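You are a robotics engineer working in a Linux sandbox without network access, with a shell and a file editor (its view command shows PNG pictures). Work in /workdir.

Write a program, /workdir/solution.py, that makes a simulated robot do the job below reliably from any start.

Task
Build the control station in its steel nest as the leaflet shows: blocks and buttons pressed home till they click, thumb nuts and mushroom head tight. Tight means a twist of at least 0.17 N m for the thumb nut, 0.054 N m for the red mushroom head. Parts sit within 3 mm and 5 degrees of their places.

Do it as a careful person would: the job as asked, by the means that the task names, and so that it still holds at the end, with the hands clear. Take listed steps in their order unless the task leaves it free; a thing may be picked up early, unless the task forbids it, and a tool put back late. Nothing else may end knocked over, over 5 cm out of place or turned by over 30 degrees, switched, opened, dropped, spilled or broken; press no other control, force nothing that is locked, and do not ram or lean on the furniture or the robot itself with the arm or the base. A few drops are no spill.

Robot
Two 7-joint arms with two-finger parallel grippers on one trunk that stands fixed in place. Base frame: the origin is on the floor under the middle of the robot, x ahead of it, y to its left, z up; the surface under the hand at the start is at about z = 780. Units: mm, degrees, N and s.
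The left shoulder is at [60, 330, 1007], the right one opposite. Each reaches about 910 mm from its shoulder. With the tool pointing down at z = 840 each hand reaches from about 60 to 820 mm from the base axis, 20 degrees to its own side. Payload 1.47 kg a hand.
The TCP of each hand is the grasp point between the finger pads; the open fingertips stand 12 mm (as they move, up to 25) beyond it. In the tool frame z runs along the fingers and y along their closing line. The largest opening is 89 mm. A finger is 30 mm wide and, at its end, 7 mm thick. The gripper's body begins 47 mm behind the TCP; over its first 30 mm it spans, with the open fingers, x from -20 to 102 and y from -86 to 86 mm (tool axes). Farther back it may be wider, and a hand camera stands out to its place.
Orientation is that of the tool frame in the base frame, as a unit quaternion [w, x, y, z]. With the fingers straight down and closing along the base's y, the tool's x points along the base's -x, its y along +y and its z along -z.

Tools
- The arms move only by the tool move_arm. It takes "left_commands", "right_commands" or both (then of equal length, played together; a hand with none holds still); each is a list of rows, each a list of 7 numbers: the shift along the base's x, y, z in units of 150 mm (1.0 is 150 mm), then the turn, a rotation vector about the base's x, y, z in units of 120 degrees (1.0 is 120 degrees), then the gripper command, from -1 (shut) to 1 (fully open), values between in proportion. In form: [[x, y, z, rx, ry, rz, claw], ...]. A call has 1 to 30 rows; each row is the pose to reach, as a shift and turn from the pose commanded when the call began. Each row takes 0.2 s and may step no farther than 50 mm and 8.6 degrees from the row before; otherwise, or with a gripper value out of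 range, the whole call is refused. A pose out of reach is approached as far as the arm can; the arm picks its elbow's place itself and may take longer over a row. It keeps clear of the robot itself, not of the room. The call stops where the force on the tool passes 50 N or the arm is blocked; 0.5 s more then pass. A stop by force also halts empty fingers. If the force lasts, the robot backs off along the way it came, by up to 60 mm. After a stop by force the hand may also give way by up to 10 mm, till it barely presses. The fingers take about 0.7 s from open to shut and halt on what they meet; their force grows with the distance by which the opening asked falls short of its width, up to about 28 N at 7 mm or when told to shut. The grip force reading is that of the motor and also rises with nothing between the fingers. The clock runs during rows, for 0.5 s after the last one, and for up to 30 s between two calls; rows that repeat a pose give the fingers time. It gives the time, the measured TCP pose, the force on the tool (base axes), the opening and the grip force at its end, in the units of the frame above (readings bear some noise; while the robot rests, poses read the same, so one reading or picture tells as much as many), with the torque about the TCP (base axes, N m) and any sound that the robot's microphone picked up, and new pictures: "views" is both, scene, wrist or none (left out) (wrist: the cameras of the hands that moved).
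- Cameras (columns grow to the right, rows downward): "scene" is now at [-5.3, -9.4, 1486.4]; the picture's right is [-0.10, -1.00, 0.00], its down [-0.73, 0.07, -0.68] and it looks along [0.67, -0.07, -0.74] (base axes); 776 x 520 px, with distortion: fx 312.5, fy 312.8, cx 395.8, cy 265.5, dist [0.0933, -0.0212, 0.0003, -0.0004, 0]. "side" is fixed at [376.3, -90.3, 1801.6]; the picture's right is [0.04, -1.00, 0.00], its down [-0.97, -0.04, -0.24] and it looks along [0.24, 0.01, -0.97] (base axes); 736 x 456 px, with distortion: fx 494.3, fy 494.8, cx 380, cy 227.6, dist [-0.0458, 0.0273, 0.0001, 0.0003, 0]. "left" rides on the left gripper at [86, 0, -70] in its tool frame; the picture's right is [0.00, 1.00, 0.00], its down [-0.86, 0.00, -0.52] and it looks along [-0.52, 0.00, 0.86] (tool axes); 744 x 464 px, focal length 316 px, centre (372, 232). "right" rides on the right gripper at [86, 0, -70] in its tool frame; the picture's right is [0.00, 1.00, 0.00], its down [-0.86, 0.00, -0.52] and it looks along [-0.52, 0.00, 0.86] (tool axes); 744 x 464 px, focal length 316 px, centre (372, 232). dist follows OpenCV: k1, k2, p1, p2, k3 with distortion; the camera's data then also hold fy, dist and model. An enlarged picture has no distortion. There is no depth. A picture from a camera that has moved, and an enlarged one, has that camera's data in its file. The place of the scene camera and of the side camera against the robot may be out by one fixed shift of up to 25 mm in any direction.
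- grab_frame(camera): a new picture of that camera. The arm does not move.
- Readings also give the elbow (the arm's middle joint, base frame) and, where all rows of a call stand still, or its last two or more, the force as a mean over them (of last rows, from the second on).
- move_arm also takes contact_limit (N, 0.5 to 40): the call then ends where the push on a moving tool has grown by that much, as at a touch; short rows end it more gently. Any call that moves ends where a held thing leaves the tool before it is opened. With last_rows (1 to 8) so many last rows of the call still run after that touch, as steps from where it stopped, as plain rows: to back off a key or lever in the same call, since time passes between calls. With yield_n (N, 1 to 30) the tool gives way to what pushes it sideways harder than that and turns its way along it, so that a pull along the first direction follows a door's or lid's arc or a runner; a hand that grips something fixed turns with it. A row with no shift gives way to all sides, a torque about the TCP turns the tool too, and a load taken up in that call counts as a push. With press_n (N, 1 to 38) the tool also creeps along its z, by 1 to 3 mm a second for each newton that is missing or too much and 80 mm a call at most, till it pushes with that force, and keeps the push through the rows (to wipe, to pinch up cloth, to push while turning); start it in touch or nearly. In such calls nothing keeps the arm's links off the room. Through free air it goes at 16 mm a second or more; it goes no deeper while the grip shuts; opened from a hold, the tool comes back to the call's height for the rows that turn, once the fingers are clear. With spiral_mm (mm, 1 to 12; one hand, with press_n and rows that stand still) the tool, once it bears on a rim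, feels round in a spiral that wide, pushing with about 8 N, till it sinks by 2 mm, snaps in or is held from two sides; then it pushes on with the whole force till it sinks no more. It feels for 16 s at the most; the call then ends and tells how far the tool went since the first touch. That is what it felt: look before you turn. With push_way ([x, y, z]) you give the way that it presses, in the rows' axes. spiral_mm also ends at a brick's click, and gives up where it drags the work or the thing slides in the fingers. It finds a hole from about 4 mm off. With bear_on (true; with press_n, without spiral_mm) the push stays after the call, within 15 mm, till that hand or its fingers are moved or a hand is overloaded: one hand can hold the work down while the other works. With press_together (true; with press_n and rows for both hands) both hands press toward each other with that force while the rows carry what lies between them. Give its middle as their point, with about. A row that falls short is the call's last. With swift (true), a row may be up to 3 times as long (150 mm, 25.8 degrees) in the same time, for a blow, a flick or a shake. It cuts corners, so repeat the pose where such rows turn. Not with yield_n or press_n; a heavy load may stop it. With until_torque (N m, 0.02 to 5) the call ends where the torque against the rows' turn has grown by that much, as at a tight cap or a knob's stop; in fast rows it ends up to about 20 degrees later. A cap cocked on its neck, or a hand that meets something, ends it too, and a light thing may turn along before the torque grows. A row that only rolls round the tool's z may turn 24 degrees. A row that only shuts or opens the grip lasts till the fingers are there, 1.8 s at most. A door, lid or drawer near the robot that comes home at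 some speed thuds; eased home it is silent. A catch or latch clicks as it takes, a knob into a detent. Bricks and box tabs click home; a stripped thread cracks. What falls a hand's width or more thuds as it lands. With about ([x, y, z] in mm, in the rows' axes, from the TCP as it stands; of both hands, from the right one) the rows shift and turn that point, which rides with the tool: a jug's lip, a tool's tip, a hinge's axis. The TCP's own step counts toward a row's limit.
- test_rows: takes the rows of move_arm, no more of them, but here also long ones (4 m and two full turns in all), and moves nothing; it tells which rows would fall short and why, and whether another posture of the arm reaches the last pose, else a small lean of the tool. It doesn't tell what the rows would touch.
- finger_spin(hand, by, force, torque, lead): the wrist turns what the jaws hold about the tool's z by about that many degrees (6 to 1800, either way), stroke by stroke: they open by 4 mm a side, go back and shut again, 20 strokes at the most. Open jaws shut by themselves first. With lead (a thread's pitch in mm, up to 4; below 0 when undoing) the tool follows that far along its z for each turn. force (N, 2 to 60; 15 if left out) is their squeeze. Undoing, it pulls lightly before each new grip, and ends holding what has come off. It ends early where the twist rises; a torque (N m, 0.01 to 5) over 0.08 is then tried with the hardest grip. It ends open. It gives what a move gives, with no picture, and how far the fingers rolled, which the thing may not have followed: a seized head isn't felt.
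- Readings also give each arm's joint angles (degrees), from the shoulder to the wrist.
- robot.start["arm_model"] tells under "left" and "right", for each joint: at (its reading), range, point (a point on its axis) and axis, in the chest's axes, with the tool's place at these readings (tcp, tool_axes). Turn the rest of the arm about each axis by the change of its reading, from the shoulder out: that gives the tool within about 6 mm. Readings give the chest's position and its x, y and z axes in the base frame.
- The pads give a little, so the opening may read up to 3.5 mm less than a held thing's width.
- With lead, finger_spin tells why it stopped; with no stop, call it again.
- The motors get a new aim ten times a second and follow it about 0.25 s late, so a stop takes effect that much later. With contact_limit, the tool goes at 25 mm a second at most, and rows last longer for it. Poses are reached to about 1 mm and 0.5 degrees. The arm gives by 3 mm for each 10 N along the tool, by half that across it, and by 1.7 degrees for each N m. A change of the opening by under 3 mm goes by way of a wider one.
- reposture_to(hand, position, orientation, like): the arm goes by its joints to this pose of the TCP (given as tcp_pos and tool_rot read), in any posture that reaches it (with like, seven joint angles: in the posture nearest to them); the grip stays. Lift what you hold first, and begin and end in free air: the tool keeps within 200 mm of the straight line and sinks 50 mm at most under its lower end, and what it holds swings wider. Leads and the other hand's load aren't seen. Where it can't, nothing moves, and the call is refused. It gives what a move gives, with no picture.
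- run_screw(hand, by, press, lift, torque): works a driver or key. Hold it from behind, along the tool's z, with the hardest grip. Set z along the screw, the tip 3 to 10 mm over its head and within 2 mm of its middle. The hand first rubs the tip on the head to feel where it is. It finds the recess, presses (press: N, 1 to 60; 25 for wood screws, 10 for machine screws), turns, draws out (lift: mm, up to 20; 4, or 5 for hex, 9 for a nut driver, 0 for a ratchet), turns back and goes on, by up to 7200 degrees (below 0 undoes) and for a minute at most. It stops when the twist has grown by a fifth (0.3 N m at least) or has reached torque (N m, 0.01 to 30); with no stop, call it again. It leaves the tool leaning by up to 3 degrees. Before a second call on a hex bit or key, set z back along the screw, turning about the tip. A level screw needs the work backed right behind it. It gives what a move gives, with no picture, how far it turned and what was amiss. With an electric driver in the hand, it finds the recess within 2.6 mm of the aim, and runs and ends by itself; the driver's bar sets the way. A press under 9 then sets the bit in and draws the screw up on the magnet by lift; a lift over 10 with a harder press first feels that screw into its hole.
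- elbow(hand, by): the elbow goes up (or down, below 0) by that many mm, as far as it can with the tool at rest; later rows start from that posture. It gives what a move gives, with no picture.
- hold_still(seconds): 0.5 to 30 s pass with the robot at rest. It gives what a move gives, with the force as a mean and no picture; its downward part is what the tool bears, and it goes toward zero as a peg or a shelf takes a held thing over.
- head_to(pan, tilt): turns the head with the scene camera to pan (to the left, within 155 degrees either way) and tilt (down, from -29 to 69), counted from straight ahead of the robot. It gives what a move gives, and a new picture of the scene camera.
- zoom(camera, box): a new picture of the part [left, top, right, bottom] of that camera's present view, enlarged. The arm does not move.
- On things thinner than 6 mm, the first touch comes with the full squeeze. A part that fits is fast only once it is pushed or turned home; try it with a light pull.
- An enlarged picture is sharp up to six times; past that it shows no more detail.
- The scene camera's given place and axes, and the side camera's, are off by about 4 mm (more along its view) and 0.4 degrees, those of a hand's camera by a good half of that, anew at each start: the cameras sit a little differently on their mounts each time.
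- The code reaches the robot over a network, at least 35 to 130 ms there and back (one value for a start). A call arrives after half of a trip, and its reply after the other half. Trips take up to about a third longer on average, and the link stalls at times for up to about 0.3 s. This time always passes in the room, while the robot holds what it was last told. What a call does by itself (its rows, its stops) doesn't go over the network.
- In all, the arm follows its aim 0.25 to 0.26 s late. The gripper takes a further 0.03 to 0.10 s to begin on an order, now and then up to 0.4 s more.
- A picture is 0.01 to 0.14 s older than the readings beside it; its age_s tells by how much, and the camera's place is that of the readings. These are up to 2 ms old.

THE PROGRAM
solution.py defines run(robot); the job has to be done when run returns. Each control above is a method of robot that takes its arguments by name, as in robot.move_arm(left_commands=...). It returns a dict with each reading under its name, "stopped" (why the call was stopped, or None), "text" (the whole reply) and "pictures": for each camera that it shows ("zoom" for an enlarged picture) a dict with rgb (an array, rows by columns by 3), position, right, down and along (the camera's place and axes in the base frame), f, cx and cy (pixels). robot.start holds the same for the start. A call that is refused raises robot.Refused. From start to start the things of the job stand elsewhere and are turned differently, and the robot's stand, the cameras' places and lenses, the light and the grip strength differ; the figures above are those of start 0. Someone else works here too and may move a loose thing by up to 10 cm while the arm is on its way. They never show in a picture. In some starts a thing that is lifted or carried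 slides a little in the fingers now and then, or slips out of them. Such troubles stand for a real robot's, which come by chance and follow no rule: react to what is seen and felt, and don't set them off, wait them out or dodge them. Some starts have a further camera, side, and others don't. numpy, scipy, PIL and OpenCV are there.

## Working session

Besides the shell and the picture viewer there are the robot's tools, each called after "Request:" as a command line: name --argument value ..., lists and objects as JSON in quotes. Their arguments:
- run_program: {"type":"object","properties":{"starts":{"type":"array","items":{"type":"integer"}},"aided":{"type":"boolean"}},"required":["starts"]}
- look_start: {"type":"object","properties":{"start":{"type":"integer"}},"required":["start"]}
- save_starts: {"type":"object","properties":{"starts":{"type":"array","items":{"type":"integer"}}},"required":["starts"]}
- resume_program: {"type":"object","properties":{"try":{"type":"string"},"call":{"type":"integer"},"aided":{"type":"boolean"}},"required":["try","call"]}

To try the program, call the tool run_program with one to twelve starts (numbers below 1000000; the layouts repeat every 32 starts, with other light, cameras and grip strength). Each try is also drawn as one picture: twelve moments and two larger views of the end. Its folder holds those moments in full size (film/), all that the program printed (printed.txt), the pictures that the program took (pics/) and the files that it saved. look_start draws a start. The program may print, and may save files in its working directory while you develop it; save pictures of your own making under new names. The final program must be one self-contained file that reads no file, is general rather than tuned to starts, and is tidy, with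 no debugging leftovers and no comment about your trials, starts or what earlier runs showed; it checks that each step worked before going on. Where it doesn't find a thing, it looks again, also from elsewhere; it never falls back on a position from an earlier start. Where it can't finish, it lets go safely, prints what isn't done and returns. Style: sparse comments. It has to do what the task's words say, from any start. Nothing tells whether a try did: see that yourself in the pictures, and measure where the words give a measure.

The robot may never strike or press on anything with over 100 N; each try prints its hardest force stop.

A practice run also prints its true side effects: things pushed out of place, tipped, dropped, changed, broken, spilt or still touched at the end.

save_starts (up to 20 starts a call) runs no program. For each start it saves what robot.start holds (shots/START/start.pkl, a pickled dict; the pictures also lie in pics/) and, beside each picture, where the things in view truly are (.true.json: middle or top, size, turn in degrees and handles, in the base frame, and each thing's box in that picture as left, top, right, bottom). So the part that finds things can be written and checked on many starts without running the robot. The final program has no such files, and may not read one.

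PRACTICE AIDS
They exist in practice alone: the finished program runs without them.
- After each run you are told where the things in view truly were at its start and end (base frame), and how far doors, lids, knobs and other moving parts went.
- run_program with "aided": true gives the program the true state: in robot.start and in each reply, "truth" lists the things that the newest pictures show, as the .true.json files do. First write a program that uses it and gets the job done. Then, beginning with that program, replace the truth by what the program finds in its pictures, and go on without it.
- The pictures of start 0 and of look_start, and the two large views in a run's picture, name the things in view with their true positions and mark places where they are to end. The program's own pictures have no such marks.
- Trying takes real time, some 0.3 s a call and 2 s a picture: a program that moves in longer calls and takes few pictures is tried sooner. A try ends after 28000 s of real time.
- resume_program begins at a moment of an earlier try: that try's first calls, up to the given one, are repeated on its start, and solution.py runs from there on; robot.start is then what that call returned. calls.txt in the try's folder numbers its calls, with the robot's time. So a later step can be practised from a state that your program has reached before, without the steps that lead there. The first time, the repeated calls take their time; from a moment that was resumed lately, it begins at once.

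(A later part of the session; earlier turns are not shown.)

```bash
cd /workdir; for s in 4 2 9; do echo "=== $s"; awk '/VARIANT/{f=1} f' runs/016_start$s/log.txt | grep -v 'went\|MOVE OFF\|  thing' | cut -c1-200 | head -90; done
```

```text
=== 4
[ 727 c453] VARIANT 4 B
[ 727 c454]       T actuator [449. -14.] [832.0, 870.0] y-40.0 t0 | oom head [448. -14.] [873.0, 897.0] y122.0 t1 |
[ 728 c455]   X low [-0.6 -0.4  8.8] F [-0.2  0.3 -0.4] T [0.05 0.01 0.01] w 39.6 gf 27.9 j -3.4
[ 729 c456]   X open [-0.6 -0.5  8.9] F [-0.9  0.   0.5] T [0.02 0.02 0.03] w 43.8 gf 0.1 j -3.4
[ 729 c457]       T actuator [448. -14.] [832.0, 870.0] y-40.0 t0 | oom head [448. -14.] [868.0, 890.0] y122.0 t0 |
[ 730 c459]       T actuator [448. -14.] [832.0, 870.0] y-40.0 t0 | oom head [448. -14.] [868.0, 890.0] y122.0 t0 |
[ 732 c460] STROKE right 364 74 [0. 0. 7.] op 52 lean 0
[ 755 c462]   settle 1 [-0.  -0.2  0. ] [0.2 0.1 0.1]
[ 761 c463]    > finger_spin ['heard: pop', 'fingers rolled: 150.0', 'strokes: 2', 'stopped: it has come off its thread and is still held']
[ 761 c463]   X spin [-1.  -0.5  7.4] F [-0.5 -0.5 -0.1] T [-0.01 -0.02  0.01] w 39.6 gf 27.4 j -150.6
[ 761 c463] clock: 761.3
left_tc ['heard: pop', 'fingers rolled: 150.0', 'strokes: 2', 'stopped: it has come off its thread and is still held']
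[ 761 c464]       T actuator [448. -13.] [832.0, 870.0] y-62.0 t1 | oom head [448. -13.] [867.0, 890.0] y-28.0 t1 |
[ 764 c466]   press 14 [448.  -14.4 898.4] -> [449.5 -13.2 898. ] F [-3.5 -2.7 13.6] w 39.6
[ 764 c466]   X reclick 0 [0.7 0.6 6.9] F [-3.5 -2.7 13.6] T [-0.02  0.09  0.02] w 39.6 gf 27.5 j -150.3
[ 766 c467]   press 1 [449.5 -13.2 898. ] -> [448.  -14.7 898.2] F [ 0.3 -0.2  1.1] w 39.6
[ 827 c469]    > finger_spin ['fingers rolled: 900.0', 'strokes: 6']
[ 827 c469]   X spin [ 0.6 -0.9  6.6] F [ 0.2 -0.1  0.3] T [ 0.   -0.02  0.  ] w 58.4 gf 0.1 j -151.0
[ 827 c469] clock: 826.7
left_tc ['fingers rolled: 900.0', 'strokes: 6']
[ 827 c470]       T actuator [449. -14.] [832.0, 870.0] y-62.0 t0 | oom head [449. -14.] [867.0, 889.0] y150.0 t0 |
[ 886 c471]    > finger_spin ['fingers rolled: 900.0', 'strokes: 6']
[ 886 c471]   X spin [-1.1  0.3  6.9] F [-1.5  0.3  0.7] T [-0.01 -0.01  0.02] w 58.4 gf 0.1 j -152.1
[ 886 c471] clock: 886.4
left_tc ['fingers rolled: 900.0', 'strokes: 6']
[ 886 c472]       T actuator [448. -13.] [832.0, 870.0] y-53.0 t0 | oom head [448. -13.] [866.0, 888.0] y-31.0 t0 |
[ 946 c473]    > finger_spin ['fingers rolled: 900.0', 'strokes: 6']
[ 946 c473]   X spin [-1.4 -0.6  5.9] F [-0.2 -0.3 -0.5] T [ 0.02  0.02 -0.01] w 58.4 gf 0.0 j -152.9
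[ 946 c473] clock: 945.9
left_tc ['fingers rolled: 900.0', 'strokes: 6']
[ 946 c474]       T actuator [448. -14.] [832.0, 870.0] y-8.0 t0 | oom head [448. -14.] [865.0, 887.0] y149.0 t0 |
[ 955 c476]   settle 2 [-0.2 -0.1  0. ] [ 0.1 -0.2 -0.1]
[ 956 c477]   X light ramp [-0.2 -0.2  6. ] F [ 0.   1.  -0.1] T [ 0.01 -0.02  0.01] w 39.9 gf 7.2 j 139.2
[ 957 c478]   roll 2 did 2.6 [448.6 -13.9 897.1] T [0.02 0.04 0.01] F [0.2 0.  0.3] w 39.9
[ 957 c478]   X ramp [-0.2 -0.1  6. ] F [0.2 0.  0.3] T [0.02 0.04 0.01] w 39.9 gf 7.5 j 136.6
[ 958 c479]   roll 2 did 2.5 [448.6 -14.  897.1] T [ 0.   -0.01  0.01] F [1.1 0.1 0. ] w 39.9
[ 958 c479]   X ramp [-0.2 -0.2  6. ] F [1.1 0.1 0. ] T [ 0.   -0.01  0.01] w 39.9 gf 7.5 j 134.1
[ 958 c480]   roll 2 did 2.3 [448.6 -14.  897.1] T [ 0.01 -0.02 -0.02] F [-0.5  0.7  0. ] w 39.9
[ 958 c480]   X ramp [-0.2 -0.2  6. ] F [-0.5  0.7  0. ] T [ 0.01 -0.02 -0.02] w 39.9 gf 7.1 j 131.8
[ 959 c481]   roll 2 did 2.5 [448.6 -14.  897.1] T [0.   0.02 0.  ] F [ 0.2  0.8 -0.3] w 39.9
[ 959 c481]   X ramp [-0.2 -0.2  6. ] F [ 0.2  0.8 -0.3] T [0.   0.02 0.  ] w 39.9 gf 7.1 j 129.3
[ 960 c482]   roll 2 did 2.3 [448.7 -14.1 897.1] T [-0.06  0.   -0.01] F [-0.7  0.1 -0.8] w 39.9
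[ 960 c482]   X ramp [-0.1 -0.3  6. ] F [-0.7  0.1 -0.8] T [-0.06  0.   -0.01] w 39.9 gf 7.7 j 127.0
[ 961 c483]   roll 2 did 2.3 [448.7 -14.1 897.1] T [ 0.   -0.01 -0.01] F [-0.4  0.   0.3] w 39.9
[ 961 c483]   X ramp [-0.1 -0.3  6. ] F [-0.4  0.   0.3] T [ 0.   -0.01 -0.01] w 39.9 gf 7.8 j 124.7
[ 962 c484]   roll 2 did 2.8 [447.9 -14.1 897.2] T [-0.02 -0.05 -0.03] F [0.7 0.2 0.7] w 39.9
[ 962 c484]   X ramp [-0.9 -0.3  6.1] F [0.7 0.2 0.7] T [-0.02 -0.05 -0.03] w 39.9 gf 7.5 j 121.9
[ 962 c485]   roll 2 did 2.2 [447.9 -14.1 897.2] T [-0.01 -0.02 -0.01] F [ 0.8 -0.2  1. ] w 39.9
[ 962 c485]   X ramp [-0.9 -0.3  6.1] F [ 0.8 -0.2  1. ] T [-0.01 -0.02 -0.01] w 39.9 gf 7.4 j 119.7
[ 963 c486]   roll 2 did 2.8 [448.  -14.1 897.2] T [ 0.   -0.02  0.01] F [ 1.1  0.6 -0.6] w 39.9
[ 963 c486]   X ramp [-0.8 -0.3  6.1] F [ 1.1  0.6 -0.6] T [ 0.   -0.02  0.01] w 39.9 gf 7.3 j 116.9
[ 964 c487]   roll 2 did 2.2 [448.  -14.2 897.2] T [0.   0.02 0.02] F [0.4 0.4 1. ] w 39.9
[ 964 c487]   X ramp [-0.8 -0.4  6.1] F [0.4 0.4 1. ] T [0.   0.02 0.02] w 39.9 gf 7.6 j 114.7
[ 964 c488]   roll 2 did 2.8 [448.  -13.3 897.3] T [-0.02  0.04  0.  ] F [-0.5 -0.3 -1. ] w 39.9
[ 964 c488]   X ramp [-0.8  0.5  6.2] F [-0.5 -0.3 -1. ] T [-0.02  0.04  0.  ] w 39.9 gf 7.8 j 111.9
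[ 965 c489]   roll 2 did 2.0 [448.1 -13.7 897.3] T [-0.04  0.01  0.  ] F [ 0.8 -0.7  1. ] w 39.9
[ 965 c489]   X ramp [-0.7  0.1  6.2] F [ 0.8 -0.7  1. ] T [-0.04  0.01  0.  ] w 39.9 gf 7.1 j 109.9
[ 966 c490]   roll 2 did 2.3 [448.  -13.8 897.3] T [-0.04 -0.02 -0.01] F [ 0.   0.2 -0.2] w 39.9
[ 966 c490]   X ramp [-0.8  0.   6.2] F [ 0.   0.2 -0.2] T [-0.04 -0.02 -0.01] w 39.9 gf 7.2 j 107.6
[ 967 c491]   roll 2 did 2.5 [448.  -13.8 897.3] T [-0.03  0.03  0.  ] F [-0.8 -0.4  0.5] w 39.9
[ 967 c491]   X ramp [-0.8  0.   6.2] F [-0.8 -0.4  0.5] T [-0.03  0.03  0.  ] w 39.9 gf 7.5 j 105.1
[ 968 c493]       T actuator [448. -13.] [832.0, 870.0] y-42.0 t0 | oom head [448. -13.] [865.0, 887.0] y114.0 t0 |
[ 970 c494]   X hard ramp [-0.7  0.   6.3] F [-0.4 -0.3 -0.4] T [-0.05 -0.01  0.03] w 39.8 gf 27.5 j 105.1
[ 970 c495]   roll 2 did 2.7 [448.  -13.8 897.4] T [ 0.    0.   -0.01] F [0.7 0.2 0.1] w 39.8
[ 970 c495]   X ramp [-0.8  0.   6.3] F [0.7 0.2 0.1] T [ 0.    0.   -0.01] w 39.8 gf 28.4 j 102.4
[ 971 c496]   roll 2 did 2.4 [448.  -13.7 897.4] T [-0.02 -0.02 -0.03] F [ 0.9 -0.1 -0.7] w 39.8
[ 971 c496]   X ramp [-0.8  0.1  6.3] F [ 0.9 -0.1 -0.7] T [-0.02 -0.02 -0.03] w 39.8 gf 27.7 j 100.0
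[ 972 c497]   roll 2 did 2.2 [448.  -13.7 897.4] T [ 0.04 -0.02  0.03] F [ 0.4 -0.2  0.3] w 39.8
[ 972 c497]   X ramp [-0.8  0.1  6.3] F [ 0.4 -0.2  0.3] T [ 0.04 -0.02  0.03] w 39.8 gf 28.1 j 97.8
[ 973 c498]   roll 2 did 2.7 [448.  -13.7 897.4] T [ 0.01 -0.03  0.02] F [-0.4 -0.4  0. ] w 39.8
[ 973 c498]   X ramp [-0.8  0.1  6.3] F [-0.4 -0.4  0. ] T [ 0.01 -0.03  0.02] w 39.8 gf 27.7 j 95.1
[ 973 c499]   roll 2 did 2.2 [448.2 -13.7 897.4] T [ 0.01 -0.01  0.01] F [-1.4 -0.6  2. ] w 39.8
[ 973 c499]   X ramp [-0.6  0.1  6.3] F [-1.4 -0.6  2. ] T [ 0.01 -0.01  0.01] w 39.8 gf 27.9 j 92.9
[ 974 c500]   roll 2 did 2.7 [448.1 -13.7 897.3] T [-0.01  0.    0.  ] F [-0.2  0.   2.7] w 39.8
[ 974 c500]   X ramp [-0.7  0.1  6.2] F [-0.2  0.   2.7] T [-0.01  0.    0.  ] w 39.8 gf 28.2 j 90.2
[ 975 c501]   roll 2 did 2.3 [448.  -13.8 897.4] T [ 0.05 -0.04 -0.01] F [ 0.1  0.3 -0.2] w 39.8
[ 975 c501]   X ramp [-0.8  0.   6.3] F [ 0.1  0.3 -0.2] T [ 0.05 -0.04 -0.01] w 39.8 gf 28.4 j 87.9
[ 976 c502]   roll 2 did 2.6 [448.  -13.8 897.4] T [0.01 0.   0.01] F [-0.6 -0.1 -0.3] w 39.8
[ 976 c502]   X ramp [-0.8  0.   6.3] F [-0.6 -0.1 -0.3] T [0.01 0.   0.01] w 39.8 gf 27.4 j 85.3
[ 976 c503]   roll 2 did 2.3 [448.  -13.8 897.3] T [0.03 0.   0.02] F [-0.7 -0.6  1.3] w 39.8
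[ 976 c503]   X ramp [-0.8  0.   6.2] F [-0.7 -0.6  1.3] T [0.03 0.   0.02] w 39.8 gf 27.3 j 83.0
[ 977 c504]   roll 2 did 2.7 [447.8 -13.8 897.4] T [ 0.01 -0.03  0.04] F [0.2 0.  0.1] w 39.8
[ 977 c504]   X ramp [-1.   0.   6.3] F [0.2 0.  0.1] T [ 0.01 -0.03  0.04] w 39.8 gf 28.0 j 80.3
[ 978 c505]   roll 2 did 2.2 [448.3 -13.8 897.4] T [-0.02 -0.01  0.  ] F [-0.1 -0.3  0.5] w 39.8
[ 978 c505]   X ramp [-0.5  0.   6.3] F [-0.1 -0.3  0.5] T [-0.02 -0.01  0.  ] w 39.8 gf 27.8 j 78.1
[ 979 c506]   roll 2 did 2.7 [448.9 -13.7 897.3] T [-0.01  0.01 -0.01] F [ 0.1 -0.5  0.9] w 39.8
[ 979 c506]   X ramp [0.1 0.1 6.2] F [ 0.1 -0.5  0.9] T [-0.01  0.01 -0.01] w 39.8 gf 27.7 j 75.4
[ 979 c507]   roll 2 did 2.6 [448.7 -13.6 897.3] T [ 0.   -0.02  0.04] F [ 0.1 -0.3  0.1] w 39.8
[ 979 c507]   X ramp [-0.1  0.2  6.2] F [ 0.1 -0.3  0.1] T [ 0.   -0.02  0.04] w 39.8 gf 28.1 j 72.8
[ 980 c508]   roll 2 did 2.5 [448.4 -13.7 897.4] T [-0.01 -0.02  0.03] F [0.8 0.2 2.1] w 39.8
=== 2
[ 733 c453] VARIANT 2 A
[ 733 c454]       T actuator [443.  10.] [832.0, 870.0] y-165.0 t0 | oom head [443.   9.] [874.0, 897.0] y-143.0 t1 |
[ 735 c455]   X low [ 0.1 -0.1  8.4] F [-0.6 -0.2  0.2] T [0.05 0.02 0.02] w 39.5 gf 28.3 j -8.3
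[ 736 c456]   X light [-0.   0.2  8.7] F [0.6 0.2 0.1] T [-0.01  0.02  0.  ] w 40.1 gf 25.6 j -8.3
[ 736 c457]       T actuator [443.   9.] [832.0, 870.0] y-165.0 t0 | oom head [443.   9.] [868.0, 890.0] y-143.0 t0 |
[ 738 c458]   press 2.5 [442.6   9.4 899.1] -> [442.6   9.6 898.6] F [-0.9 -0.1  2.8] w 40.1
[ 738 c458]   X pressed [-0.   0.4  8.2] F [-0.9 -0.1  2.8] T [-0.02 -0.04 -0.03] w 40.1 gf 3.0 j -8.4
[ 738 c459]       T actuator [443.   9.] [832.0, 870.0] y-165.0 t0 | oom head [443.   9.] [868.0, 890.0] y-143.0 t0 |
[ 739 c461]       T actuator [443.   9.] [832.0, 870.0] y-165.0 t0 | oom head [443.   9.] [868.0, 890.0] y-143.0 t0 |
[ 741 c462] STROKE right 367 77 [0. 0. 7.] op 52 lean 0
[ 761 c466]   settle 2 [-0.1 -0.7  0.3] [ 0.2  0.  -0. ]
[ 763 c467]   X gripped [-0.  -0.5  7.4] F [-0.9 -0.5  0.8] T [ 0.02 -0.02  0.01] w 39.7 gf 8.3 j 139.4
[ 764 c468]   roll 72 did 71.0 [442.6   8.9 898.1] T [-0.01  0.02 -0.02] F [0.1 0.6 0.9] w 39.7
[ 764 c468]   X turn [-0.2 -0.3  7.2] F [0.1 0.6 0.9] T [-0.01  0.02 -0.02] w 39.7 gf 7.7 j 68.4
[ 765 c469]   roll 72 did 70.9 [442.5   8.9 897.8] T [ 0.03 -0.04 -0.03] F [-0.8  0.2 -0.8] w 39.7
[ 765 c469]   X turn [-0.3 -0.3  6.9] F [-0.8  0.2 -0.8] T [ 0.03 -0.04 -0.03] w 39.7 gf 7.8 j -2.5
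[ 767 c470]   roll 72 did 71.5 [442.1   9.2 897.7] T [-0.01  0.05 -0.01] F [ 0.2  0.3 -0.4] w 39.7
[ 767 c470]   X turn [-0.7 -0.   6.8] F [ 0.2  0.3 -0.4] T [-0.01  0.05 -0.01] w 39.7 gf 7.3 j -74.0
[ 768 c471]    > move_arm ['heard: pop']
[ 768 c471]   roll 72 did 71.5 [442.2   8.9 898.4] T [ 0.04 -0.02  0.04] F [-0.1  0.   0.1] w 39.7
[ 768 c471]   X turn [-0.6 -0.3  7.5] F [-0.1  0.   0.1] T [ 0.04 -0.02  0.04] w 39.7 gf 7.7 j -145.5
[ 771 c473]   press 14 [442.2   9.  898.5] -> [443.6  10.3 896.8] F [-4.3 -2.6 13.6] w 39.7
[ 771 c473]   X reclick 0 [0.8 1.1 5.9] F [-4.3 -2.6 13.6] T [-0.1   0.11  0.  ] w 39.7 gf 26.6 j -145.3
[ 773 c474]   press 1 [443.6  10.3 896.8] -> [442.8   9.2 897.2] F [0.1 0.6 0.1] w 39.7
[ 774 c476]       T actuator [443.   9.] [833.0, 871.0] y153.0 t0 | oom head [443.   9.] [868.0, 890.0] y-73.0 t0 |
[ 778 c477] turned 289.97108948412534
[ 779 c478]   settle 1 [-0.1 -0.4  0.3] [0.3 0.1 0.2]
[ 780 c479]   X gripped [-0.1 -0.4  6.3] F [-0.3  0.4  1.1] T [-0.01  0.01  0.  ] w 39.5 gf 7.4 j 139.2
[ 781 c480]   roll 72 did 71.3 [443.1   9.  897.1] T [ 0.02  0.01 -0.04] F [-0.3 -0.7  1.1] w 39.5
[ 781 c480]   X turn [ 0.3 -0.2  6.2] F [-0.3 -0.7  1.1] T [ 0.02  0.01 -0.04] w 39.5 gf 7.8 j 67.9
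[ 783 c481]   roll 72 did 71.0 [442.6   8.9 897. ] T [ 0.   -0.03 -0.03] F [-0.2 -0.4  0.1] w 39.5
[ 783 c481]   X turn [-0.2 -0.3  6.1] F [-0.2 -0.4  0.1] T [ 0.   -0.03 -0.03] w 39.5 gf 7.6 j -3.1
[ 784 c482]   roll 72 did 71.1 [443.    9.  897.1] T [-0.01  0.   -0.01] F [0.1 0.9 0. ] w 39.5
[ 784 c482]   X turn [ 0.2 -0.2  6.2] F [0.1 0.9 0. ] T [-0.01  0.   -0.01] w 39.5 gf 8.0 j -74.2
[ 785 c483]   roll 72 did 71.3 [442.8   8.9 897.1] T [-0.01  0.02  0.  ] F [0.  0.8 0.4] w 39.5
[ 785 c483]   X turn [-0.  -0.3  6.2] F [0.  0.8 0.4] T [-0.01  0.02  0.  ] w 39.5 gf 7.8 j -145.5
[ 787 c485]       T actuator [443.   9.] [833.0, 871.0] y-138.0 t0 | oom head [443.   9.] [868.0, 890.0] y-3.0 t0 |
[ 790 c486] turned 580.1926266753162
[ 792 c488]   settle 2 [ 0.4  0.2 -0.1] [0.2 0.  0.2]
[ 793 c489]   X gripped [0.4 0.1 5.1] F [ 0.7 -0.4  0.1] T [-0.01 -0.01  0.  ] w 39.6 gf 7.8 j 138.4
[ 794 c490]   roll 72 did 71.1 [442.8   9.5 896. ] T [0.   0.05 0.  ] F [0.6 0.1 0.4] w 39.6
[ 794 c490]   X turn [-0.   0.3  5.1] F [0.6 0.1 0.4] T [0.   0.05 0.  ] w 39.6 gf 7.7 j 67.3
[ 796 c491]   roll 72 did 70.8 [442.1   9.6 896. ] T [ 0.02 -0.03  0.  ] F [ 0.9  0.  -0.2] w 39.6
[ 796 c491]   X turn [-0.7  0.4  5.1] F [ 0.9  0.  -0.2] T [ 0.02 -0.03  0.  ] w 39.6 gf 7.9 j -3.5
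[ 797 c492]   roll 72 did 71.0 [442.9   9.2 896.1] T [-0.01 -0.01 -0.04] F [0.5 0.5 0.2] w 39.6
[ 797 c492]   X turn [ 0.1 -0.   5.2] F [0.5 0.5 0.2] T [-0.01 -0.01 -0.04] w 39.6 gf 8.1 j -74.5
[ 798 c493]   roll 72 did 71.5 [442.5   9.4 896.1] T [ 0.   -0.01 -0.04] F [0.1 0.4 0.9] w 39.6
[ 798 c493]   X turn [-0.3  0.2  5.2] F [0.1 0.4 0.9] T [ 0.   -0.01 -0.04] w 39.6 gf 7.9 j -146.0
[ 800 c495]       T actuator [443.   9.] [833.0, 871.0] y-68.0 t0 | oom head [443.   9.] [868.0, 890.0] y67.0 t0 |
[ 803 c496] turned 870.4851950275906
[ 805 c498]   settle 2 [ 0.6 -0.1 -0.3] [-0.1  0.2  0.2]
[ 806 c499]   X gripped [ 0.6 -0.1  3.8] F [1.3 0.2 0. ] T [ 0.   -0.01  0.03] w 39.3 gf 10.2 j 138.9
[ 808 c500]   roll 72 did 71.1 [443.2   9.  894.7] T [0.   0.02 0.04] F [ 0.3  0.8 -0.4] w 39.3
[ 808 c500]   X turn [ 0.4 -0.2  3.8] F [ 0.3  0.8 -0.4] T [0.   0.02 0.04] w 39.3 gf 9.8 j 67.8
[ 809 c501]   roll 72 did 70.6 [443.    9.2 894.7] T [ 0.01 -0.01 -0.02] F [0.5 0.  0.4] w 39.3
[ 809 c501]   X turn [ 0.2 -0.   3.8] F [0.5 0.  0.4] T [ 0.01 -0.01 -0.02] w 39.3 gf 10.5 j -2.8
[ 810 c502]   roll 72 did 71.3 [443.1   9.  894.7] T [-0.02 -0.01  0.  ] F [-0.2  0.5  0.1] w 39.3
[ 810 c502]   X turn [ 0.3 -0.2  3.8] F [-0.2  0.5  0.1] T [-0.02 -0.01  0.  ] w 39.3 gf 10.3 j -74.1
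[ 812 c503]   roll 72 did 71.3 [442.9   9.2 894.8] T [0.02 0.02 0.01] F [-0.4  0.2 -0.8] w 39.3
[ 812 c503]   X turn [ 0.1 -0.   3.9] F [-0.4  0.2 -0.8] T [0.02 0.02 0.01] w 39.3 gf 10.5 j -145.4
[ 813 c505]       T actuator [443.   9.] [833.0, 871.0] y2.0 t0 | oom head [443.   9.] [868.0, 890.0] y137.0 t0 |
[ 816 c506] turned 1160.5457449601056
[ 817 c507]   settle 1 [-0.1  0.2 -0.4] [ 0.2 -0.1 -0. ]
[ 818 c508]   X gripped [-0.1  0.2  2.6] F [-0.8  0.6 -0.6] T [0.02 0.   0.  ] w 39.4 gf 10.4 j 138.4
[ 819 c509]   roll 72 did 70.8 [442.8   8.9 893.5] T [-0.02 -0.01 -0.03] F [ 0.1  0.1 -0.6] w 39.4
[ 819 c509]   X turn [-0.  -0.3  2.6] F [ 0.1  0.1 -0.6] T [-0.02 -0.01 -0.03] w 39.4 gf 10.6 j 67.6
[ 821 c510]   roll 72 did 70.8 [442.8   8.6 893.9] T [-0.01  0.02 -0.03] F [-0.4  0.   0. ] w 39.4
[ 821 c510]   X turn [-0.  -0.6  3. ] F [-0.4  0.   0. ] T [-0.01  0.02 -0.03] w 39.4 gf 10.3 j -3.2
[ 822 c511]   roll 72 did 71.4 [442.5   9.5 894.1] T [ 0.   -0.03  0.  ] F [-0.3  0.9 -0.3] w 39.4
[ 822 c511]   X turn [-0.3  0.3  3.2] F [-0.3  0.9 -0.3] T [ 0.   -0.03  0.  ] w 39.4 gf 10.5 j -74.6
[ 824 c512]   roll 72 did 71.1 [442.8   9.1 893.9] T [ 0.03 -0.03  0.  ] F [0.1 0.  0.4] w 39.4
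[ 824 c512]   X turn [-0.  -0.1  3. ] F [0.1 0.  0.4] T [ 0.03 -0.03  0.  ] w 39.4 gf 10.4 j -145.7
[ 825 c514]       T actuator [443.   9.] [833.0, 871.0] y72.0 t0 | oom head [443.   9.] [868.0, 890.0] y-153.0 t0 |
[ 828 c515] turned 1450.7675319703355
[ 830 c517]   settle 2 [ 0.4 -0.2 -0.2] [-0.1 -0.   0.3]
[ 831 c518]   X gripped [ 0.4 -0.2  1.8] F [ 0.9  0.4 -0.5] T [-0.01  0.01 -0.01] w 39.6 gf 10.4 j 138.9
[ 832 c519]   roll 72 did 70.8 [443.1   8.7 892.7] T [-0.01 -0.01  0.02] F [ 0.1 -0.4  0. ] w 39.6
[ 832 c519]   X turn [ 0.3 -0.5  1.8] F [ 0.1 -0.4  0. ] T [-0.01 -0.01  0.02] w 39.6 gf 10.3 j 68.1
[ 834 c520]   roll 72 did 71.3 [442.8   9.2 892.7] T [0.   0.03 0.04] F [-0.8  0.  -0.1] w 39.6
[ 834 c520]   X turn [-0.  -0.   1.8] F [-0.8  0.  -0.1] T [0.   0.03 0.04] w 39.6 gf 10.6 j -3.2
[ 835 c521]   roll 72 did 71.3 [442.9   9.2 892.8] T [-0.01  0.   -0.02] F [-0.5 -0.1  0.3] w 39.6
[ 835 c521]   X turn [ 0.1 -0.   1.9] F [-0.5 -0.1  0.3] T [-0.01  0.   -0.02] w 39.6 gf 11.0 j -74.5
[ 837 c522]   roll 72 did 70.9 [442.8   9.1 892.7] T [-0.01 -0.01  0.01] F [-0.5 -0.3 -0.2] w 39.6
[ 837 c522]   X turn [-0.  -0.1  1.8] F [-0.5 -0.3 -0.2] T [-0.01 -0.01  0.01] w 39.6 gf 10.7 j -145.4
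[ 838 c524]       T actuator [443.   9.] [833.0, 871.0] y142.0 t0 | oom head [443.   9.] [868.0, 890.0] y-83.0 t0 |
[ 841 c525] turned 1740.8280819028505
[ 842 c526]   settle 1 [-0.1 -0.2 -0.1] [ 0.  -0.1  0.1]
[ 843 c527]   X gripped [-0.1 -0.2  0.9] F [ 0.1 -0.8  0.3] T [0. 0. 0.] w 39.8 gf 10.6 j 138.2
[ 845 c528]   roll 72 did 70.7 [443.    9.3 892.6] T [-0.03  0.01  0.01] F [-0.4  0.2 -0.2] w 39.8
[ 845 c528]   X turn [0.2 0.1 1.7] F [-0.4  0.2 -0.2] T [-0.03  0.01  0.01] w 39.8 gf 10.8 j 67.5
=== 9
[ 874 c529] VARIANT 9 A
[ 874 c530]       T actuator [430. 207.] [832.0, 870.0] y49.0 t0 | oom head [430. 208.] [874.0, 897.0] y64.0 t1 |
[ 875 c531]   X low [0.5 0.7 9. ] F [ 0.1 -0.8  1. ] T [ 0.01  0.01 -0.01] w 39.7 gf 24.2 j -9.2
[ 877 c532]   X light [1.  1.3 8.6] F [ 0.1 -0.5  0.9] T [-0.03 -0.01  0.03] w 39.7 gf 2.3 j -8.9
[ 877 c533]       T actuator [430. 207.] [832.0, 870.0] y49.0 t0 | oom head [430. 207.] [868.0, 890.0] y64.0 t0 |
[ 879 c534]   press 2.5 [430.8 208.4 899.7] -> [430.9 208.6 898.2] F [-0.3 -0.9  1.5] w 39.7
[ 879 c534]   X pressed [1.1 1.5 7.1] F [-0.3 -0.9  1.5] T [ 0.04  0.01 -0.03] w 39.7 gf 1.6 j -9.0
[ 879 c535]       T actuator [430. 207.] [832.0, 870.0] y49.0 t0 | oom head [430. 207.] [868.0, 890.0] y64.0 t0 |
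[ 880 c537]       T actuator [430. 207.] [832.0, 870.0] y49.0 t0 | oom head [430. 207.] [868.0, 890.0] y64.0 t0 |
[ 882 c538] STROKE right 381 91 [0. 0. 7.] op 52 lean 0
[ 906 c542]   settle 3 [ 0.2 -0.5  0.1] [ 0.  -0.3 -0.1]
[ 910 c543]    > finger_spin ['heard: pop', 'fingers rolled: 41.0', 'strokes: 1', 'stopped: it has come off its thread and is still held']
[ 910 c543]   X spin [0.3 0.4 7.6] F [0.4 1.2 0.2] T [ 0.01  0.04 -0.01] w 39.7 gf 24.0 j -46.9
[ 910 c543] clock: 910.0
left_tc ['heard: pop', 'fingers rolled: 41.0', 'strokes: 1', 'stopped: it has come off its thread and is still held']
[ 910 c544]       T actuator [431. 207.] [832.0, 870.0] y45.0 t0 | oom head [431. 207.] [867.0, 890.0] y22.0 t0 |
[ 913 c546]   press 14 [429.8 207.2 898.3] -> [430.1 208.5 897.4] F [-3.3 -3.5 13.5] w 39.7
[ 913 c546]   X reclick 0 [0.5 1.8 6.7] F [-3.3 -3.5 13.5] T [-0.12  0.04 -0.02] w 39.7 gf 24.0 j -47.0
[ 915 c547]   press 1 [430.1 208.5 897.4] -> [430.1 207.3 897.7] F [0.5 1.3 2.7] w 39.7
[ 977 c549]    > finger_spin ['fingers rolled: 900.0', 'strokes: 7']
[ 977 c549]   X spin [0.3 0.8 5.6] F [ 0.5  0.4 -0.1] T [ 0.04 -0.03  0.  ] w 58.5 gf 0.0 j -44.9
[ 977 c549] clock: 976.9
left_tc ['fingers rolled: 900.0', 'strokes: 7']
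[ 977 c550]       T actuator [430. 207.] [832.0, 870.0] y-76.0 t0 | oom head [430. 207.] [867.0, 889.0] y-158.0 t0 |
[1038 c551]    > finger_spin ['fingers rolled: 900.0', 'strokes: 7']
[1038 c551]   X spin [0.6 0.4 6.4] F [-0.3  0.8  0.5] T [-0.02 -0.03  0.  ] w 58.5 gf 0.0 j -44.4
[1038 c551] clock: 1037.7
left_t ['fingers rolled: 900.0', 'strokes: 7']
[1038 c552]       T actuator [429. 207.] [833.0, 871.0] y-152.0 t0 | oom head [429. 207.] [868.0, 890.0] y22.0 t0 |
[1100 c553]    > finger_spin ['fingers rolled: 900.0', 'strokes: 7']
[1100 c553]   X spin [ 0.1 -0.4  6.5] F [-0.6 -0.2  0.9] T [-0.02  0.   -0.02] w 58.5 gf 0.0 j -44.9
[1100 c553] clock: 1099.5
left_t ['fingers rolled: 900.0', 'strokes: 7']
[1100 c554]       T actuator [429. 206.] [833.0, 871.0] y34.0 t0 | oom head [429. 206.] [868.0, 890.0] y-160.0 t0 |
[1106 c556]   settle 2 [-0.3 -0.2  0.7] [ 0.3  0.3 -0.1]
[1107 c557]   X light ramp [-0.3 -0.1  7.3] F [ 1.  -1.3  0.4] T [0.03 0.   0.01] w 39.4 gf 7.1 j 130.0
[1108 c558]   roll 2 did 2.3 [429.3 206.9 897.9] T [ 0.04  0.02 -0.03] F [-0.2 -0.3  2.3] w 39.4
[1108 c558]   X ramp [-0.3  0.2  7.2] F [-0.2 -0.3  2.3] T [ 0.04  0.02 -0.03] w 39.4 gf 6.4 j 127.7
[1109 c559]   roll 2 did 2.5 [429.5 206.3 897.8] T [-0.01  0.    0.  ] F [-0.3  0.1  2.2] w 39.4
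[1109 c559]   X ramp [-0.1 -0.4  7.1] F [-0.3  0.1  2.2] T [-0.01  0.    0.  ] w 39.4 gf 6.5 j 125.2
[1110 c560]   roll 2 did 2.1 [429.9 206.6 898. ] T [-0.01 -0.05 -0.01] F [ 0.  -0.5  1.8] w 39.4
[1110 c560]   X ramp [ 0.3 -0.1  7.3] F [ 0.  -0.5  1.8] T [-0.01 -0.05 -0.01] w 39.4 gf 6.4 j 123.1
[1110 c561]   roll 2 did 2.5 [429.8 206.5 898. ] T [0.06 0.02 0.02] F [ 0.5 -0.3  1.6] w 39.4
[1110 c561]   X ramp [ 0.2 -0.2  7.3] F [ 0.5 -0.3  1.6] T [0.06 0.02 0.02] w 39.4 gf 6.9 j 120.6
[1111 c562]   roll 2 did 2.5 [429.  207.2 898. ] T [0.02 0.01 0.  ] F [0.7 0.4 2.1] w 39.4
[1111 c562]   X ramp [-0.6  0.5  7.3] F [0.7 0.4 2.1] T [0.02 0.01 0.  ] w 39.4 gf 7.0 j 118.1
[1112 c563]   roll 2 did 2.2 [428.9 206.9 897.9] T [ 0.    0.   -0.02] F [0.8 0.  3.2] w 39.4
[1112 c563]   X ramp [-0.7  0.2  7.2] F [0.8 0.  3.2] T [ 0.    0.   -0.02] w 39.4 gf 6.8 j 115.9
[1113 c564]   roll 2 did 2.5 [428.9 206.9 897.8] T [0.04 0.03 0.02] F [-1.1  0.2  2.5] w 39.4
[1113 c564]   X ramp [-0.7  0.2  7.1] F [-1.1  0.2  2.5] T [0.04 0.03 0.02] w 39.4 gf 6.6 j 113.4
[1114 c565]   roll 2 did 2.1 [429.1 206.7 898. ] T [0.01 0.02 0.01] F [0.8 0.3 1.6] w 39.4
[1114 c565]   X ramp [-0.5 -0.   7.3] F [0.8 0.3 1.6] T [0.01 0.02 0.01] w 39.4 gf 7.2 j 111.3
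[1114 c566]   roll 2 did 2.6 [429.1 206.9 897.9] T [-0.05  0.    0.  ] F [ 0.8 -1.2  2.1] w 39.4
[1114 c566]   X ramp [-0.5  0.2  7.2] F [ 0.8 -1.2  2.1] T [-0.05  0.    0.  ] w 39.4 gf 6.5 j 108.7
[1115 c567]   roll 2 did 2.1 [428.9 206.8 898.1] T [0.02 0.   0.01] F [0.4 0.5 1.5] w 39.4
[1115 c567]   X ramp [-0.7  0.1  7.4] F [0.4 0.5 1.5] T [0.02 0.   0.01] w 39.4 gf 6.3 j 106.6
[1116 c568]   roll 2 did 2.6 [429.1 206.9 898. ] T [-0.04  0.02 -0.02] F [0.1 0.7 2.4] w 39.4
[1116 c568]   X ramp [-0.5  0.2  7.3] F [0.1 0.7 2.4] T [-0.04  0.02 -0.02] w 39.4 gf 6.8 j 104.0
[1117 c569]   roll 2 did 2.1 [429.  207.  897.9] T [-0.03 -0.03  0.04] F [-0.1 -0.1  3.1] w 39.4
[1117 c569]   X ramp [-0.6  0.3  7.2] F [-0.1 -0.1  3.1] T [-0.03 -0.03  0.04] w 39.4 gf 6.9 j 101.9
[1118 c570]   roll 2 did 2.5 [429.  207.  897.9] T [-0.01  0.    0.  ] F [1.3 0.1 2.7] w 39.4
[1118 c570]   X ramp [-0.6  0.3  7.2] F [1.3 0.1 2.7] T [-0.01  0.    0.  ] w 39.4 gf 6.8 j 99.4
[1119 c571]   roll 2 did 2.1 [429.1 206.9 897.9] T [ 0.02 -0.02  0.01] F [0.  0.8 2.6] w 39.4
[1119 c571]   X ramp [-0.5  0.2  7.2] F [0.  0.8 2.6] T [ 0.02 -0.02  0.01] w 39.4 gf 6.0 j 97.3
[1120 c573]       T actuator [429. 207.] [833.0, 871.0] y0.0 t0 | oom head [429. 207.] [868.0, 890.0] y165.0 t0 |
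[1122 c574]   X hard ramp [-0.3 -0.   6.5] F [ 0.6 -1.1  2.7] T [ 0.   -0.03 -0.01] w 39.5 gf 24.0 j 97.4
[1123 c575]   roll 2 did 2.6 [429.3 206.5 897.3] T [ 0.01  0.01 -0.03] F [ 0.8 -0.3  1. ] w 39.5
[1123 c575]   X ramp [-0.3 -0.2  6.6] F [ 0.8 -0.3  1. ] T [ 0.01  0.01 -0.03] w 39.5 gf 23.7 j 94.8
[1124 c576]   roll 2 did 2.5 [429.3 206.4 897.5] T [ 0.03 -0.04 -0.01] F [ 0.7 -0.7  0.7] w 39.5
[1124 c576]   X ramp [-0.3 -0.3  6.8] F [ 0.7 -0.7  0.7] T [ 0.03 -0.04 -0.01] w 39.5 gf 23.5 j 92.3
[1124 c577]   roll 2 did 2.1 [429.8 206.7 897.7] T [-0.03  0.01  0.  ] F [ 0.4 -0.8 -0.3] w 39.5
[1124 c577]   X ramp [ 0.2 -0.   7. ] F [ 0.4 -0.8 -0.3] T [-0.03  0.01  0.  ] w 39.5 gf 24.1 j 90.2
[1125 c578]   roll 2 did 2.3 [429.6 206.8 897.4] T [-0.03  0.    0.01] F [ 0.  -0.5  0.3] w 39.5
[1125 c578]   X ramp [0.  0.1 6.7] F [ 0.  -0.5  0.3] T [-0.03  0.    0.01] w 39.5 gf 24.2 j 87.9
[1126 c579]   roll 2 did 2.3 [429.7 206.7 897.4] T [-0.01 -0.06  0.02] F [-0.9  0.4  0.6] w 39.5
[1126 c579]   X ramp [ 0.1 -0.   6.7] F [-0.9  0.4  0.6] T [-0.01 -0.06  0.02] w 39.5 gf 24.0 j 85.6
[1127 c580]   roll 2 did 2.5 [429.7 206.8 897.2] T [-0.02 -0.01 -0.01] F [ 0.5 -1.5  1.4] w 39.5
[1127 c580]   X ramp [0.1 0.1 6.5] F [ 0.5 -1.5  1.4] T [-0.02 -0.01 -0.01] w 39.5 gf 23.3 j 83.1
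[1128 c581]   roll 2 did 2.3 [429.  206.5 897.2] T [-0.01 -0.05  0.01] F [ 0.1 -0.6  1.3] w 39.5
[1128 c581]   X ramp [-0.6 -0.2  6.5] F [ 0.1 -0.6  1.3] T [-0.01 -0.05  0.01] w 39.5 gf 23.5 j 80.8
[1128 c582]   roll 2 did 2.3 [429.1 206.6 897.1] T [-0.05  0.02 -0.01] F [0.7 0.3 2.3] w 39.5
[1128 c582]   X ramp [-0.5 -0.1  6.4] F [0.7 0.3 2.3] T [-0.05  0.02 -0.01] w 39.5 gf 24.8 j 78.5
[1129 c583]   roll 2 did 2.4 [429.1 206.4 897.2] T [ 0.01  0.   -0.05] F [ 0.2 -0.1  0.6] w 39.5
[1129 c583]   X ramp [-0.5 -0.3  6.5] F [ 0.2 -0.1  0.6] T [ 0.01  0.   -0.05] w 39.5 gf 23.9 j 76.1
[1130 c584]   roll 2 did 2.1 [429.1 206.3 897.3] T [ 0.01  0.   -0.03] F [0.3 0.  0.8] w 39.5
[1130 c584]   X ramp [-0.5 -0.4  6.6] F [0.3 0.  0.8] T [ 0.01  0.   -0.03] w 39.5 gf 23.5 j 74.0
[1131 c585]   roll 2 did 2.7 [429.1 206.6 897.1] T [-0.03 -0.01 -0.01] F [ 0.7 -0.4  1.9] w 39.5
[1131 c585]   X ramp [-0.5 -0.1  6.4] F [ 0.7 -0.4  1.9] T [-0.03 -0.01 -0.01] w 39.5 gf 24.3 j 71.3
[1132 c586]   roll 2 did 2.2 [429.  206.2 897.2] T [0.01 0.   0.01] F [ 1.4 -0.3  0.8] w 39.5
[1132 c586]   X ramp [-0.6 -0.5  6.5] F [ 1.4 -0.3  0.8] T [0.01 0.   0.01] w 39.5 gf 23.9 j 69.1
```

```bash
cd /workdir; for s in 0 1 3 5 7 4; do echo "=== $s"; awk '/VARIANT/{f=1} f' runs/016_start$s/log.txt | grep 'VARIANT\|  T \|heard\|reclick\|STROKE\|> finger\|TROUBLE' | grep -v '^left' | sed 's/\[ *[0-9]* c/[/; s/actuator//; s/oom head//; s/\.0//g; s/  */ /g' | cut -c1-150 | head -24; done
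```

```text
=== 0
[478] VARIANT 0 C
[479] T [690. -63.] [832, 870] y-64 t0 | [691. -63.] [874, 897] y-152 t1 |
[485] > move_arm ['heard: pop']
[490] T [690. -62.] [832, 870] y-65 t1 | [690. -63.] [867, 890] y-152 t1 |
[492] X reclick 0 [1.2 0.4 7.2] F [-1.3 -1.8 12.6] T [ 01 -05 01] w 40.1 gf 27.9 j 2.6
[495] T [690. -62.] [832, 870] y-65 t0 | [690. -62.] [868, 890] y-152 t0 |
[496] STROKE right 288 118 [0. 0. 7.] op 52 lean 12
[505] T [690. -63.] [832, 870] y142 t0 | [690. -63.] [868, 890] y38 t0 |
[514] T [689. -63.] [833, 871] y-21 t0 | [689. -63.] [869, 891] y-132 t0 |
[523] T [690. -63.] [833, 871] y168 t0 | [690. -63.] [869, 891] y57 t0 |
[533] T [690. -63.] [833, 871] y-2 t0 | [690. -63.] [869, 891] y-113 t0 |
[542] T [690. -63.] [833, 871] y-172 t0 | [690. -63.] [869, 891] y77 t0 |
[551] T [690. -63.] [833, 871] y18 t0 | [690. -63.] [869, 891] y-93 t0 |
[560] T [690. -63.] [833, 871] y-152 t0 | [690. -63.] [869, 891] y97 t0 |
[569] T [690. -62.] [833, 871] y39 t0 | [690. -63.] [869, 891] y-73 t0 |
[579] T [690. -63.] [833, 871] y-131 t0 | [690. -63.] [869, 891] y117 t0 |
[589] T [690. -63.] [833, 871] y59 t0 | [690. -63.] [869, 891] y-53 t0 |
[598] T [690. -63.] [833, 871] y-111 t0 | [690. -63.] [869, 891] y137 t0 |
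[607] T [690. -63.] [833, 871] y79 t0 | [690. -63.] [869, 891] y-33 t0 |
[617] T [690. -63.] [833, 871] y-91 t0 | [690. -63.] [869, 891] y158 t0 |
[626] T [690. -63.] [833, 871] y99 t0 | [690. -63.] [869, 891] y-13 t0 |
[646] T [690. -63.] [833, 871] y64 t0 | [690. -63.] [869, 891] y-47 t0 |
[673] T [690. -63.] [833, 871] y5 t0 | [690. -63.] [869, 891] y-107 t0 |
=== 1
[493] VARIANT 1 B
[494] T [574. -13.] [832, 870] y53 t0 | [573. -14.] [872, 895] y0 t2 |
[495] > move_arm ['heard: pop']
[497] T [573. -14.] [833, 871] y54 t0 | [573. -14.] [869, 891] y1 t0 |
[499] X reclick 0 [0.7 0.7 8.7] F [-3.1 -0.8 13.6] T [-04 06 -03] w 39.3 gf 27.6 j -4.4
[502] T [573. -13.] [832, 870] y54 t0 | [573. -13.] [868, 890] y0 t0 |
[503] STROKE right 357 67 [0. 0. 7.] op 52 lean 0
[513] T [574. -13.] [833, 871] y124 t0 | [574. -13.] [869, 891] y70 t0 |
[522] T [574. -13.] [833, 871] y-166 t0 | [574. -13.] [869, 891] y140 t0 |
[531] T [574. -13.] [833, 871] y-97 t0 | [574. -13.] [869, 891] y-150 t0 |
[541] T [574. -13.] [833, 871] y-27 t0 | [574. -13.] [869, 891] y-81 t0 |
[551] T [574. -13.] [833, 871] y43 t0 | [574. -13.] [869, 891] y-11 t0 |
[560] T [574. -14.] [833, 871] y113 t0 | [574. -14.] [869, 891] y59 t0 |
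[569] T [574. -13.] [833, 871] y-177 t0 | [574. -13.] [869, 891] y129 t0 |
[578] T [574. -13.] [833, 871] y-107 t0 | [574. -13.] [869, 891] y-160 t0 |
[587] T [574. -13.] [833, 871] y-37 t0 | [574. -13.] [869, 891] y-90 t0 |
[597] T [574. -13.] [833, 871] y33 t0 | [574. -13.] [869, 891] y-20 t0 |
[606] T [574. -13.] [833, 871] y104 t0 | [574. -13.] [869, 891] y50 t0 |
[616] T [574. -13.] [833, 871] y174 t0 | [574. -13.] [869, 891] y120 t0 |
[626] T [574. -13.] [833, 871] y-117 t0 | [574. -13.] [869, 891] y-170 t0 |
[636] T [574. -14.] [833, 871] y-47 t0 | [574. -14.] [869, 891] y-100 t0 |
[655] T [574. -13.] [833, 871] y-81 t0 | [574. -13.] [869, 891] y-135 t0 |
[682] T [574. -13.] [833, 871] y-142 t0 | [574. -13.] [869, 891] y164 t0 |
=== 3
[474] VARIANT 3 C
[475] T [573. 92.] [832, 870] y-152 t0 | [573. 91.] [874, 897] y-140 t0 |
[479] > move_arm ['heard: pop']
[483] T [573. 91.] [833, 871] y-152 t0 | [573. 91.] [869, 891] y-140 t0 |
[485] X reclick 0 [ 2. -1. 7.] F [-3.2 0.6 13.5] T [ 05 09 -02] w 39.8 gf 28.2 j 11.8
[488] T [573. 91.] [833, 871] y-150 t0 | [573. 91.] [869, 891] y-138 t0 |
[489] STROKE left 300 10 [0. 0. 7.] op 52 lean 0
[492] > finger_spin ['fingers rolled: 900', 'strokes: 6']
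[493] T [572. 92.] [833, 871] y28 t0 | [572. 92.] [869, 891] y40 t0 |
[494] > finger_spin ['fingers rolled: 900', 'strokes: 6']
[495] T [572. 91.] [833, 871] y-155 t0 | [572. 91.] [869, 891] y-143 t0 |
[496] > finger_spin ['fingers rolled: 900', 'strokes: 6']
[497] T [572. 91.] [833, 871] y24 t0 | [572. 91.] [869, 891] y35 t0 |
[498] > finger_spin ['fingers rolled: 900', 'strokes: 6']
[499] T [572. 91.] [833, 871] y-156 t0 | [572. 91.] [869, 891] y-145 t0 |
[520] T [572. 91.] [833, 871] y170 t0 | [572. 91.] [869, 891] y-179 t0 |
[547] T [572. 91.] [833, 871] y111 t0 | [572. 91.] [869, 891] y122 t0 |
=== 5
[610] VARIANT 5 A
[611] T [652. -73.] [832, 870] y106 t0 | [650. -73.] [867, 903] y153 t16 |
[613] > move_arm ['heard: thud']
[614] T [652. -73.] [832, 870] y106 t0 | [ 349. -159.] [780, 803] y127 t2 |
[616] T [652. -73.] [832, 870] y106 t0 | [ 349. -159.] [780, 802] y127 t0 |
[618] T [652. -73.] [832, 870] y106 t0 | [ 349. -159.] [780, 802] y127 t0 |
[619] STROKE right 348 58 [0. 0. 7.] op 52 lean 0
[625] > finger_spin ['fingers rolled: 0', 'strokes: 0', 'stopped: the jaws are shut, and hold nothing']
[626] T [652. -73.] [832, 870] y106 t0 | [ 349. -159.] [780, 802] y127 t0 |
[627] > finger_spin ['fingers rolled: 0', 'strokes: 0', 'stopped: the jaws are shut, and hold nothing']
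[628] T [652. -73.] [832, 870] y106 t0 | [ 349. -159.] [780, 802] y127 t0 |
[629] > finger_spin ['fingers rolled: 0', 'strokes: 0', 'stopped: the jaws are shut, and hold nothing']
[630] T [652. -73.] [832, 870] y106 t0 | [ 349. -159.] [780, 802] y127 t0 |
[631] > finger_spin ['fingers rolled: 0', 'strokes: 0', 'stopped: the jaws are shut, and hold nothing']
[632] T [652. -73.] [832, 870] y106 t0 | [ 349. -159.] [780, 802] y127 t0 |
[650] T [652. -73.] [832, 870] y106 t0 | [ 349. -159.] [780, 802] y127 t0 |
[677] T [652. -73.] [832, 870] y106 t0 | [ 349. -159.] [780, 802] y127 t0 |
=== 7
[563] VARIANT 7 C
[564] T [470. 145.] [832, 870] y119 t0 | [472. 144.] [875, 897] y-131 t0 |
[568] > move_arm ['heard: pop']
[573] T [470. 145.] [832, 870] y119 t0 | [470. 145.] [867, 890] y-132 t0 |
[575] X reclick 0 [0.6 0.9 7.5] F [-1.4 -3.1 14.3] T [-06 04 01] w 39.8 gf 27.6 j -15.8
[578] T [470. 145.] [832, 870] y119 t0 | [470. 145.] [868, 890] y-132 t0 |
[579] STROKE right 374 84 [0. 0. 7.] op 52 lean 0
[585] > finger_spin ['fingers rolled: 900', 'strokes: 7']
[586] T [469. 145.] [832, 870] y141 t0 | [469. 145.] [867, 889] y47 t0 |
[587] > finger_spin ['fingers rolled: 900', 'strokes: 7']
[588] T [469. 145.] [833, 871] y91 t0 | [469. 145.] [868, 890] y-135 t0 |
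[589] > finger_spin ['fingers rolled: 900', 'strokes: 7']
[590] T [469. 145.] [833, 871] y-87 t0 | [469. 145.] [868, 890] y45 t0 |
[591] > finger_spin ['fingers rolled: 900', 'strokes: 7']
[592] T [469. 145.] [833, 871] y89 t0 | [469. 145.] [868, 890] y-141 t0 |
[610] T [469. 145.] [833, 871] y54 t0 | [469. 145.] [868, 890] y-176 t0 |
[637] T [469. 145.] [833, 871] y-10 t0 | [469. 145.] [868, 890] y120 t0 |
=== 4
[453] VARIANT 4 B
[454] T [449. -14.] [832, 870] y-40 t0 | [448. -14.] [873, 897] y122 t1 |
[457] T [448. -14.] [832, 870] y-40 t0 | [448. -14.] [868, 890] y122 t0 |
[459] T [448. -14.] [832, 870] y-40 t0 | [448. -14.] [868, 890] y122 t0 |
[460] STROKE right 364 74 [0. 0. 7.] op 52 lean 0
[463] > finger_spin ['heard: pop', 'fingers rolled: 150', 'strokes: 2', 'stopped: it has come off its thread and is still held']
[464] T [448. -13.] [832, 870] y-62 t1 | [448. -13.] [867, 890] y-28 t1 |
[466] X reclick 0 [0.7 0.6 6.9] F [-3.5 -2.7 13.6] T [-02 09 02] w 39.6 gf 27.5 j -150.3
[469] > finger_spin ['fingers rolled: 900', 'strokes: 6']
[470] T [449. -14.] [832, 870] y-62 t0 | [449. -14.] [867, 889] y150 t0 |
[471] > finger_spin ['fingers rolled: 900', 'strokes: 6']
[472] T [448. -13.] [832, 870] y-53 t0 | [448. -13.] [866, 888] y-31 t0 |
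[473] > finger_spin ['fingers rolled: 900', 'strokes: 6']
[474] T [448. -14.] [832, 870] y-8 t0 | [448. -14.] [865, 887] y149 t0 |
[493] T [448. -13.] [832, 870] y-42 t0 | [448. -13.] [865, 887] y114 t0 |
[520] T [449. -13.] [832, 870] y-93 t0 | [449. -13.] [865, 887] y54 t0 |
```

```bash
cd /workdir; grep -n "MUSHROOM\|BUTTONS\|def button\|def mushroom\|actuator" dev/b_shapes.py dev/f_plan.py; sed -n '/^def button/,/^$/p' dev/b_shapes.py; ls start0/pics pics | head -40
```

```text
dev/b_shapes.py:234:def button_shape(name, key, *tiers):
dev/b_shapes.py:242:def mushroom_shape():
dev/b_shapes.py:266:GLAND, NUT, MUSHROOM = gland_shape(), nut_shape(), mushroom_shape()
dev/b_shapes.py:271:BUTTONS = {GREEN: button_shape("run button", GREEN, ((10, 21.2), (14.3,), PLAIN, (0, 1)),
dev/b_shapes.py:275:           RED: button_shape("stop actuator", BLACK, ((10, 24), (14.3,), BLACK, (0, 1)),
dev/f_plan.py:34:         MUSHROOM: grips(40, (0,), (0, -7, 7), (7, 11.5)) + righting_grips(40, (0,), (0, 0, 13)),
dev/f_plan.py:36:            for shape in BUTTONS.values()},
def button_shape(name, key, *tiers):
    s = Shape(name, symmetry=0)
    s.cone((0, 10), (11,), BLACK, rings=())
    for zs, radii, colour, rings in tiers:
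        s.cone(zs, radii, colour, rings=rings)
    return s.finish(key, (ON_SIDE, ON_HEAD))

pics:

start0/pics:
000_left.json
000_left.png
000_right.json
000_right.png
000_scene.json
000_scene.png
000_side.json
000_side.png
```

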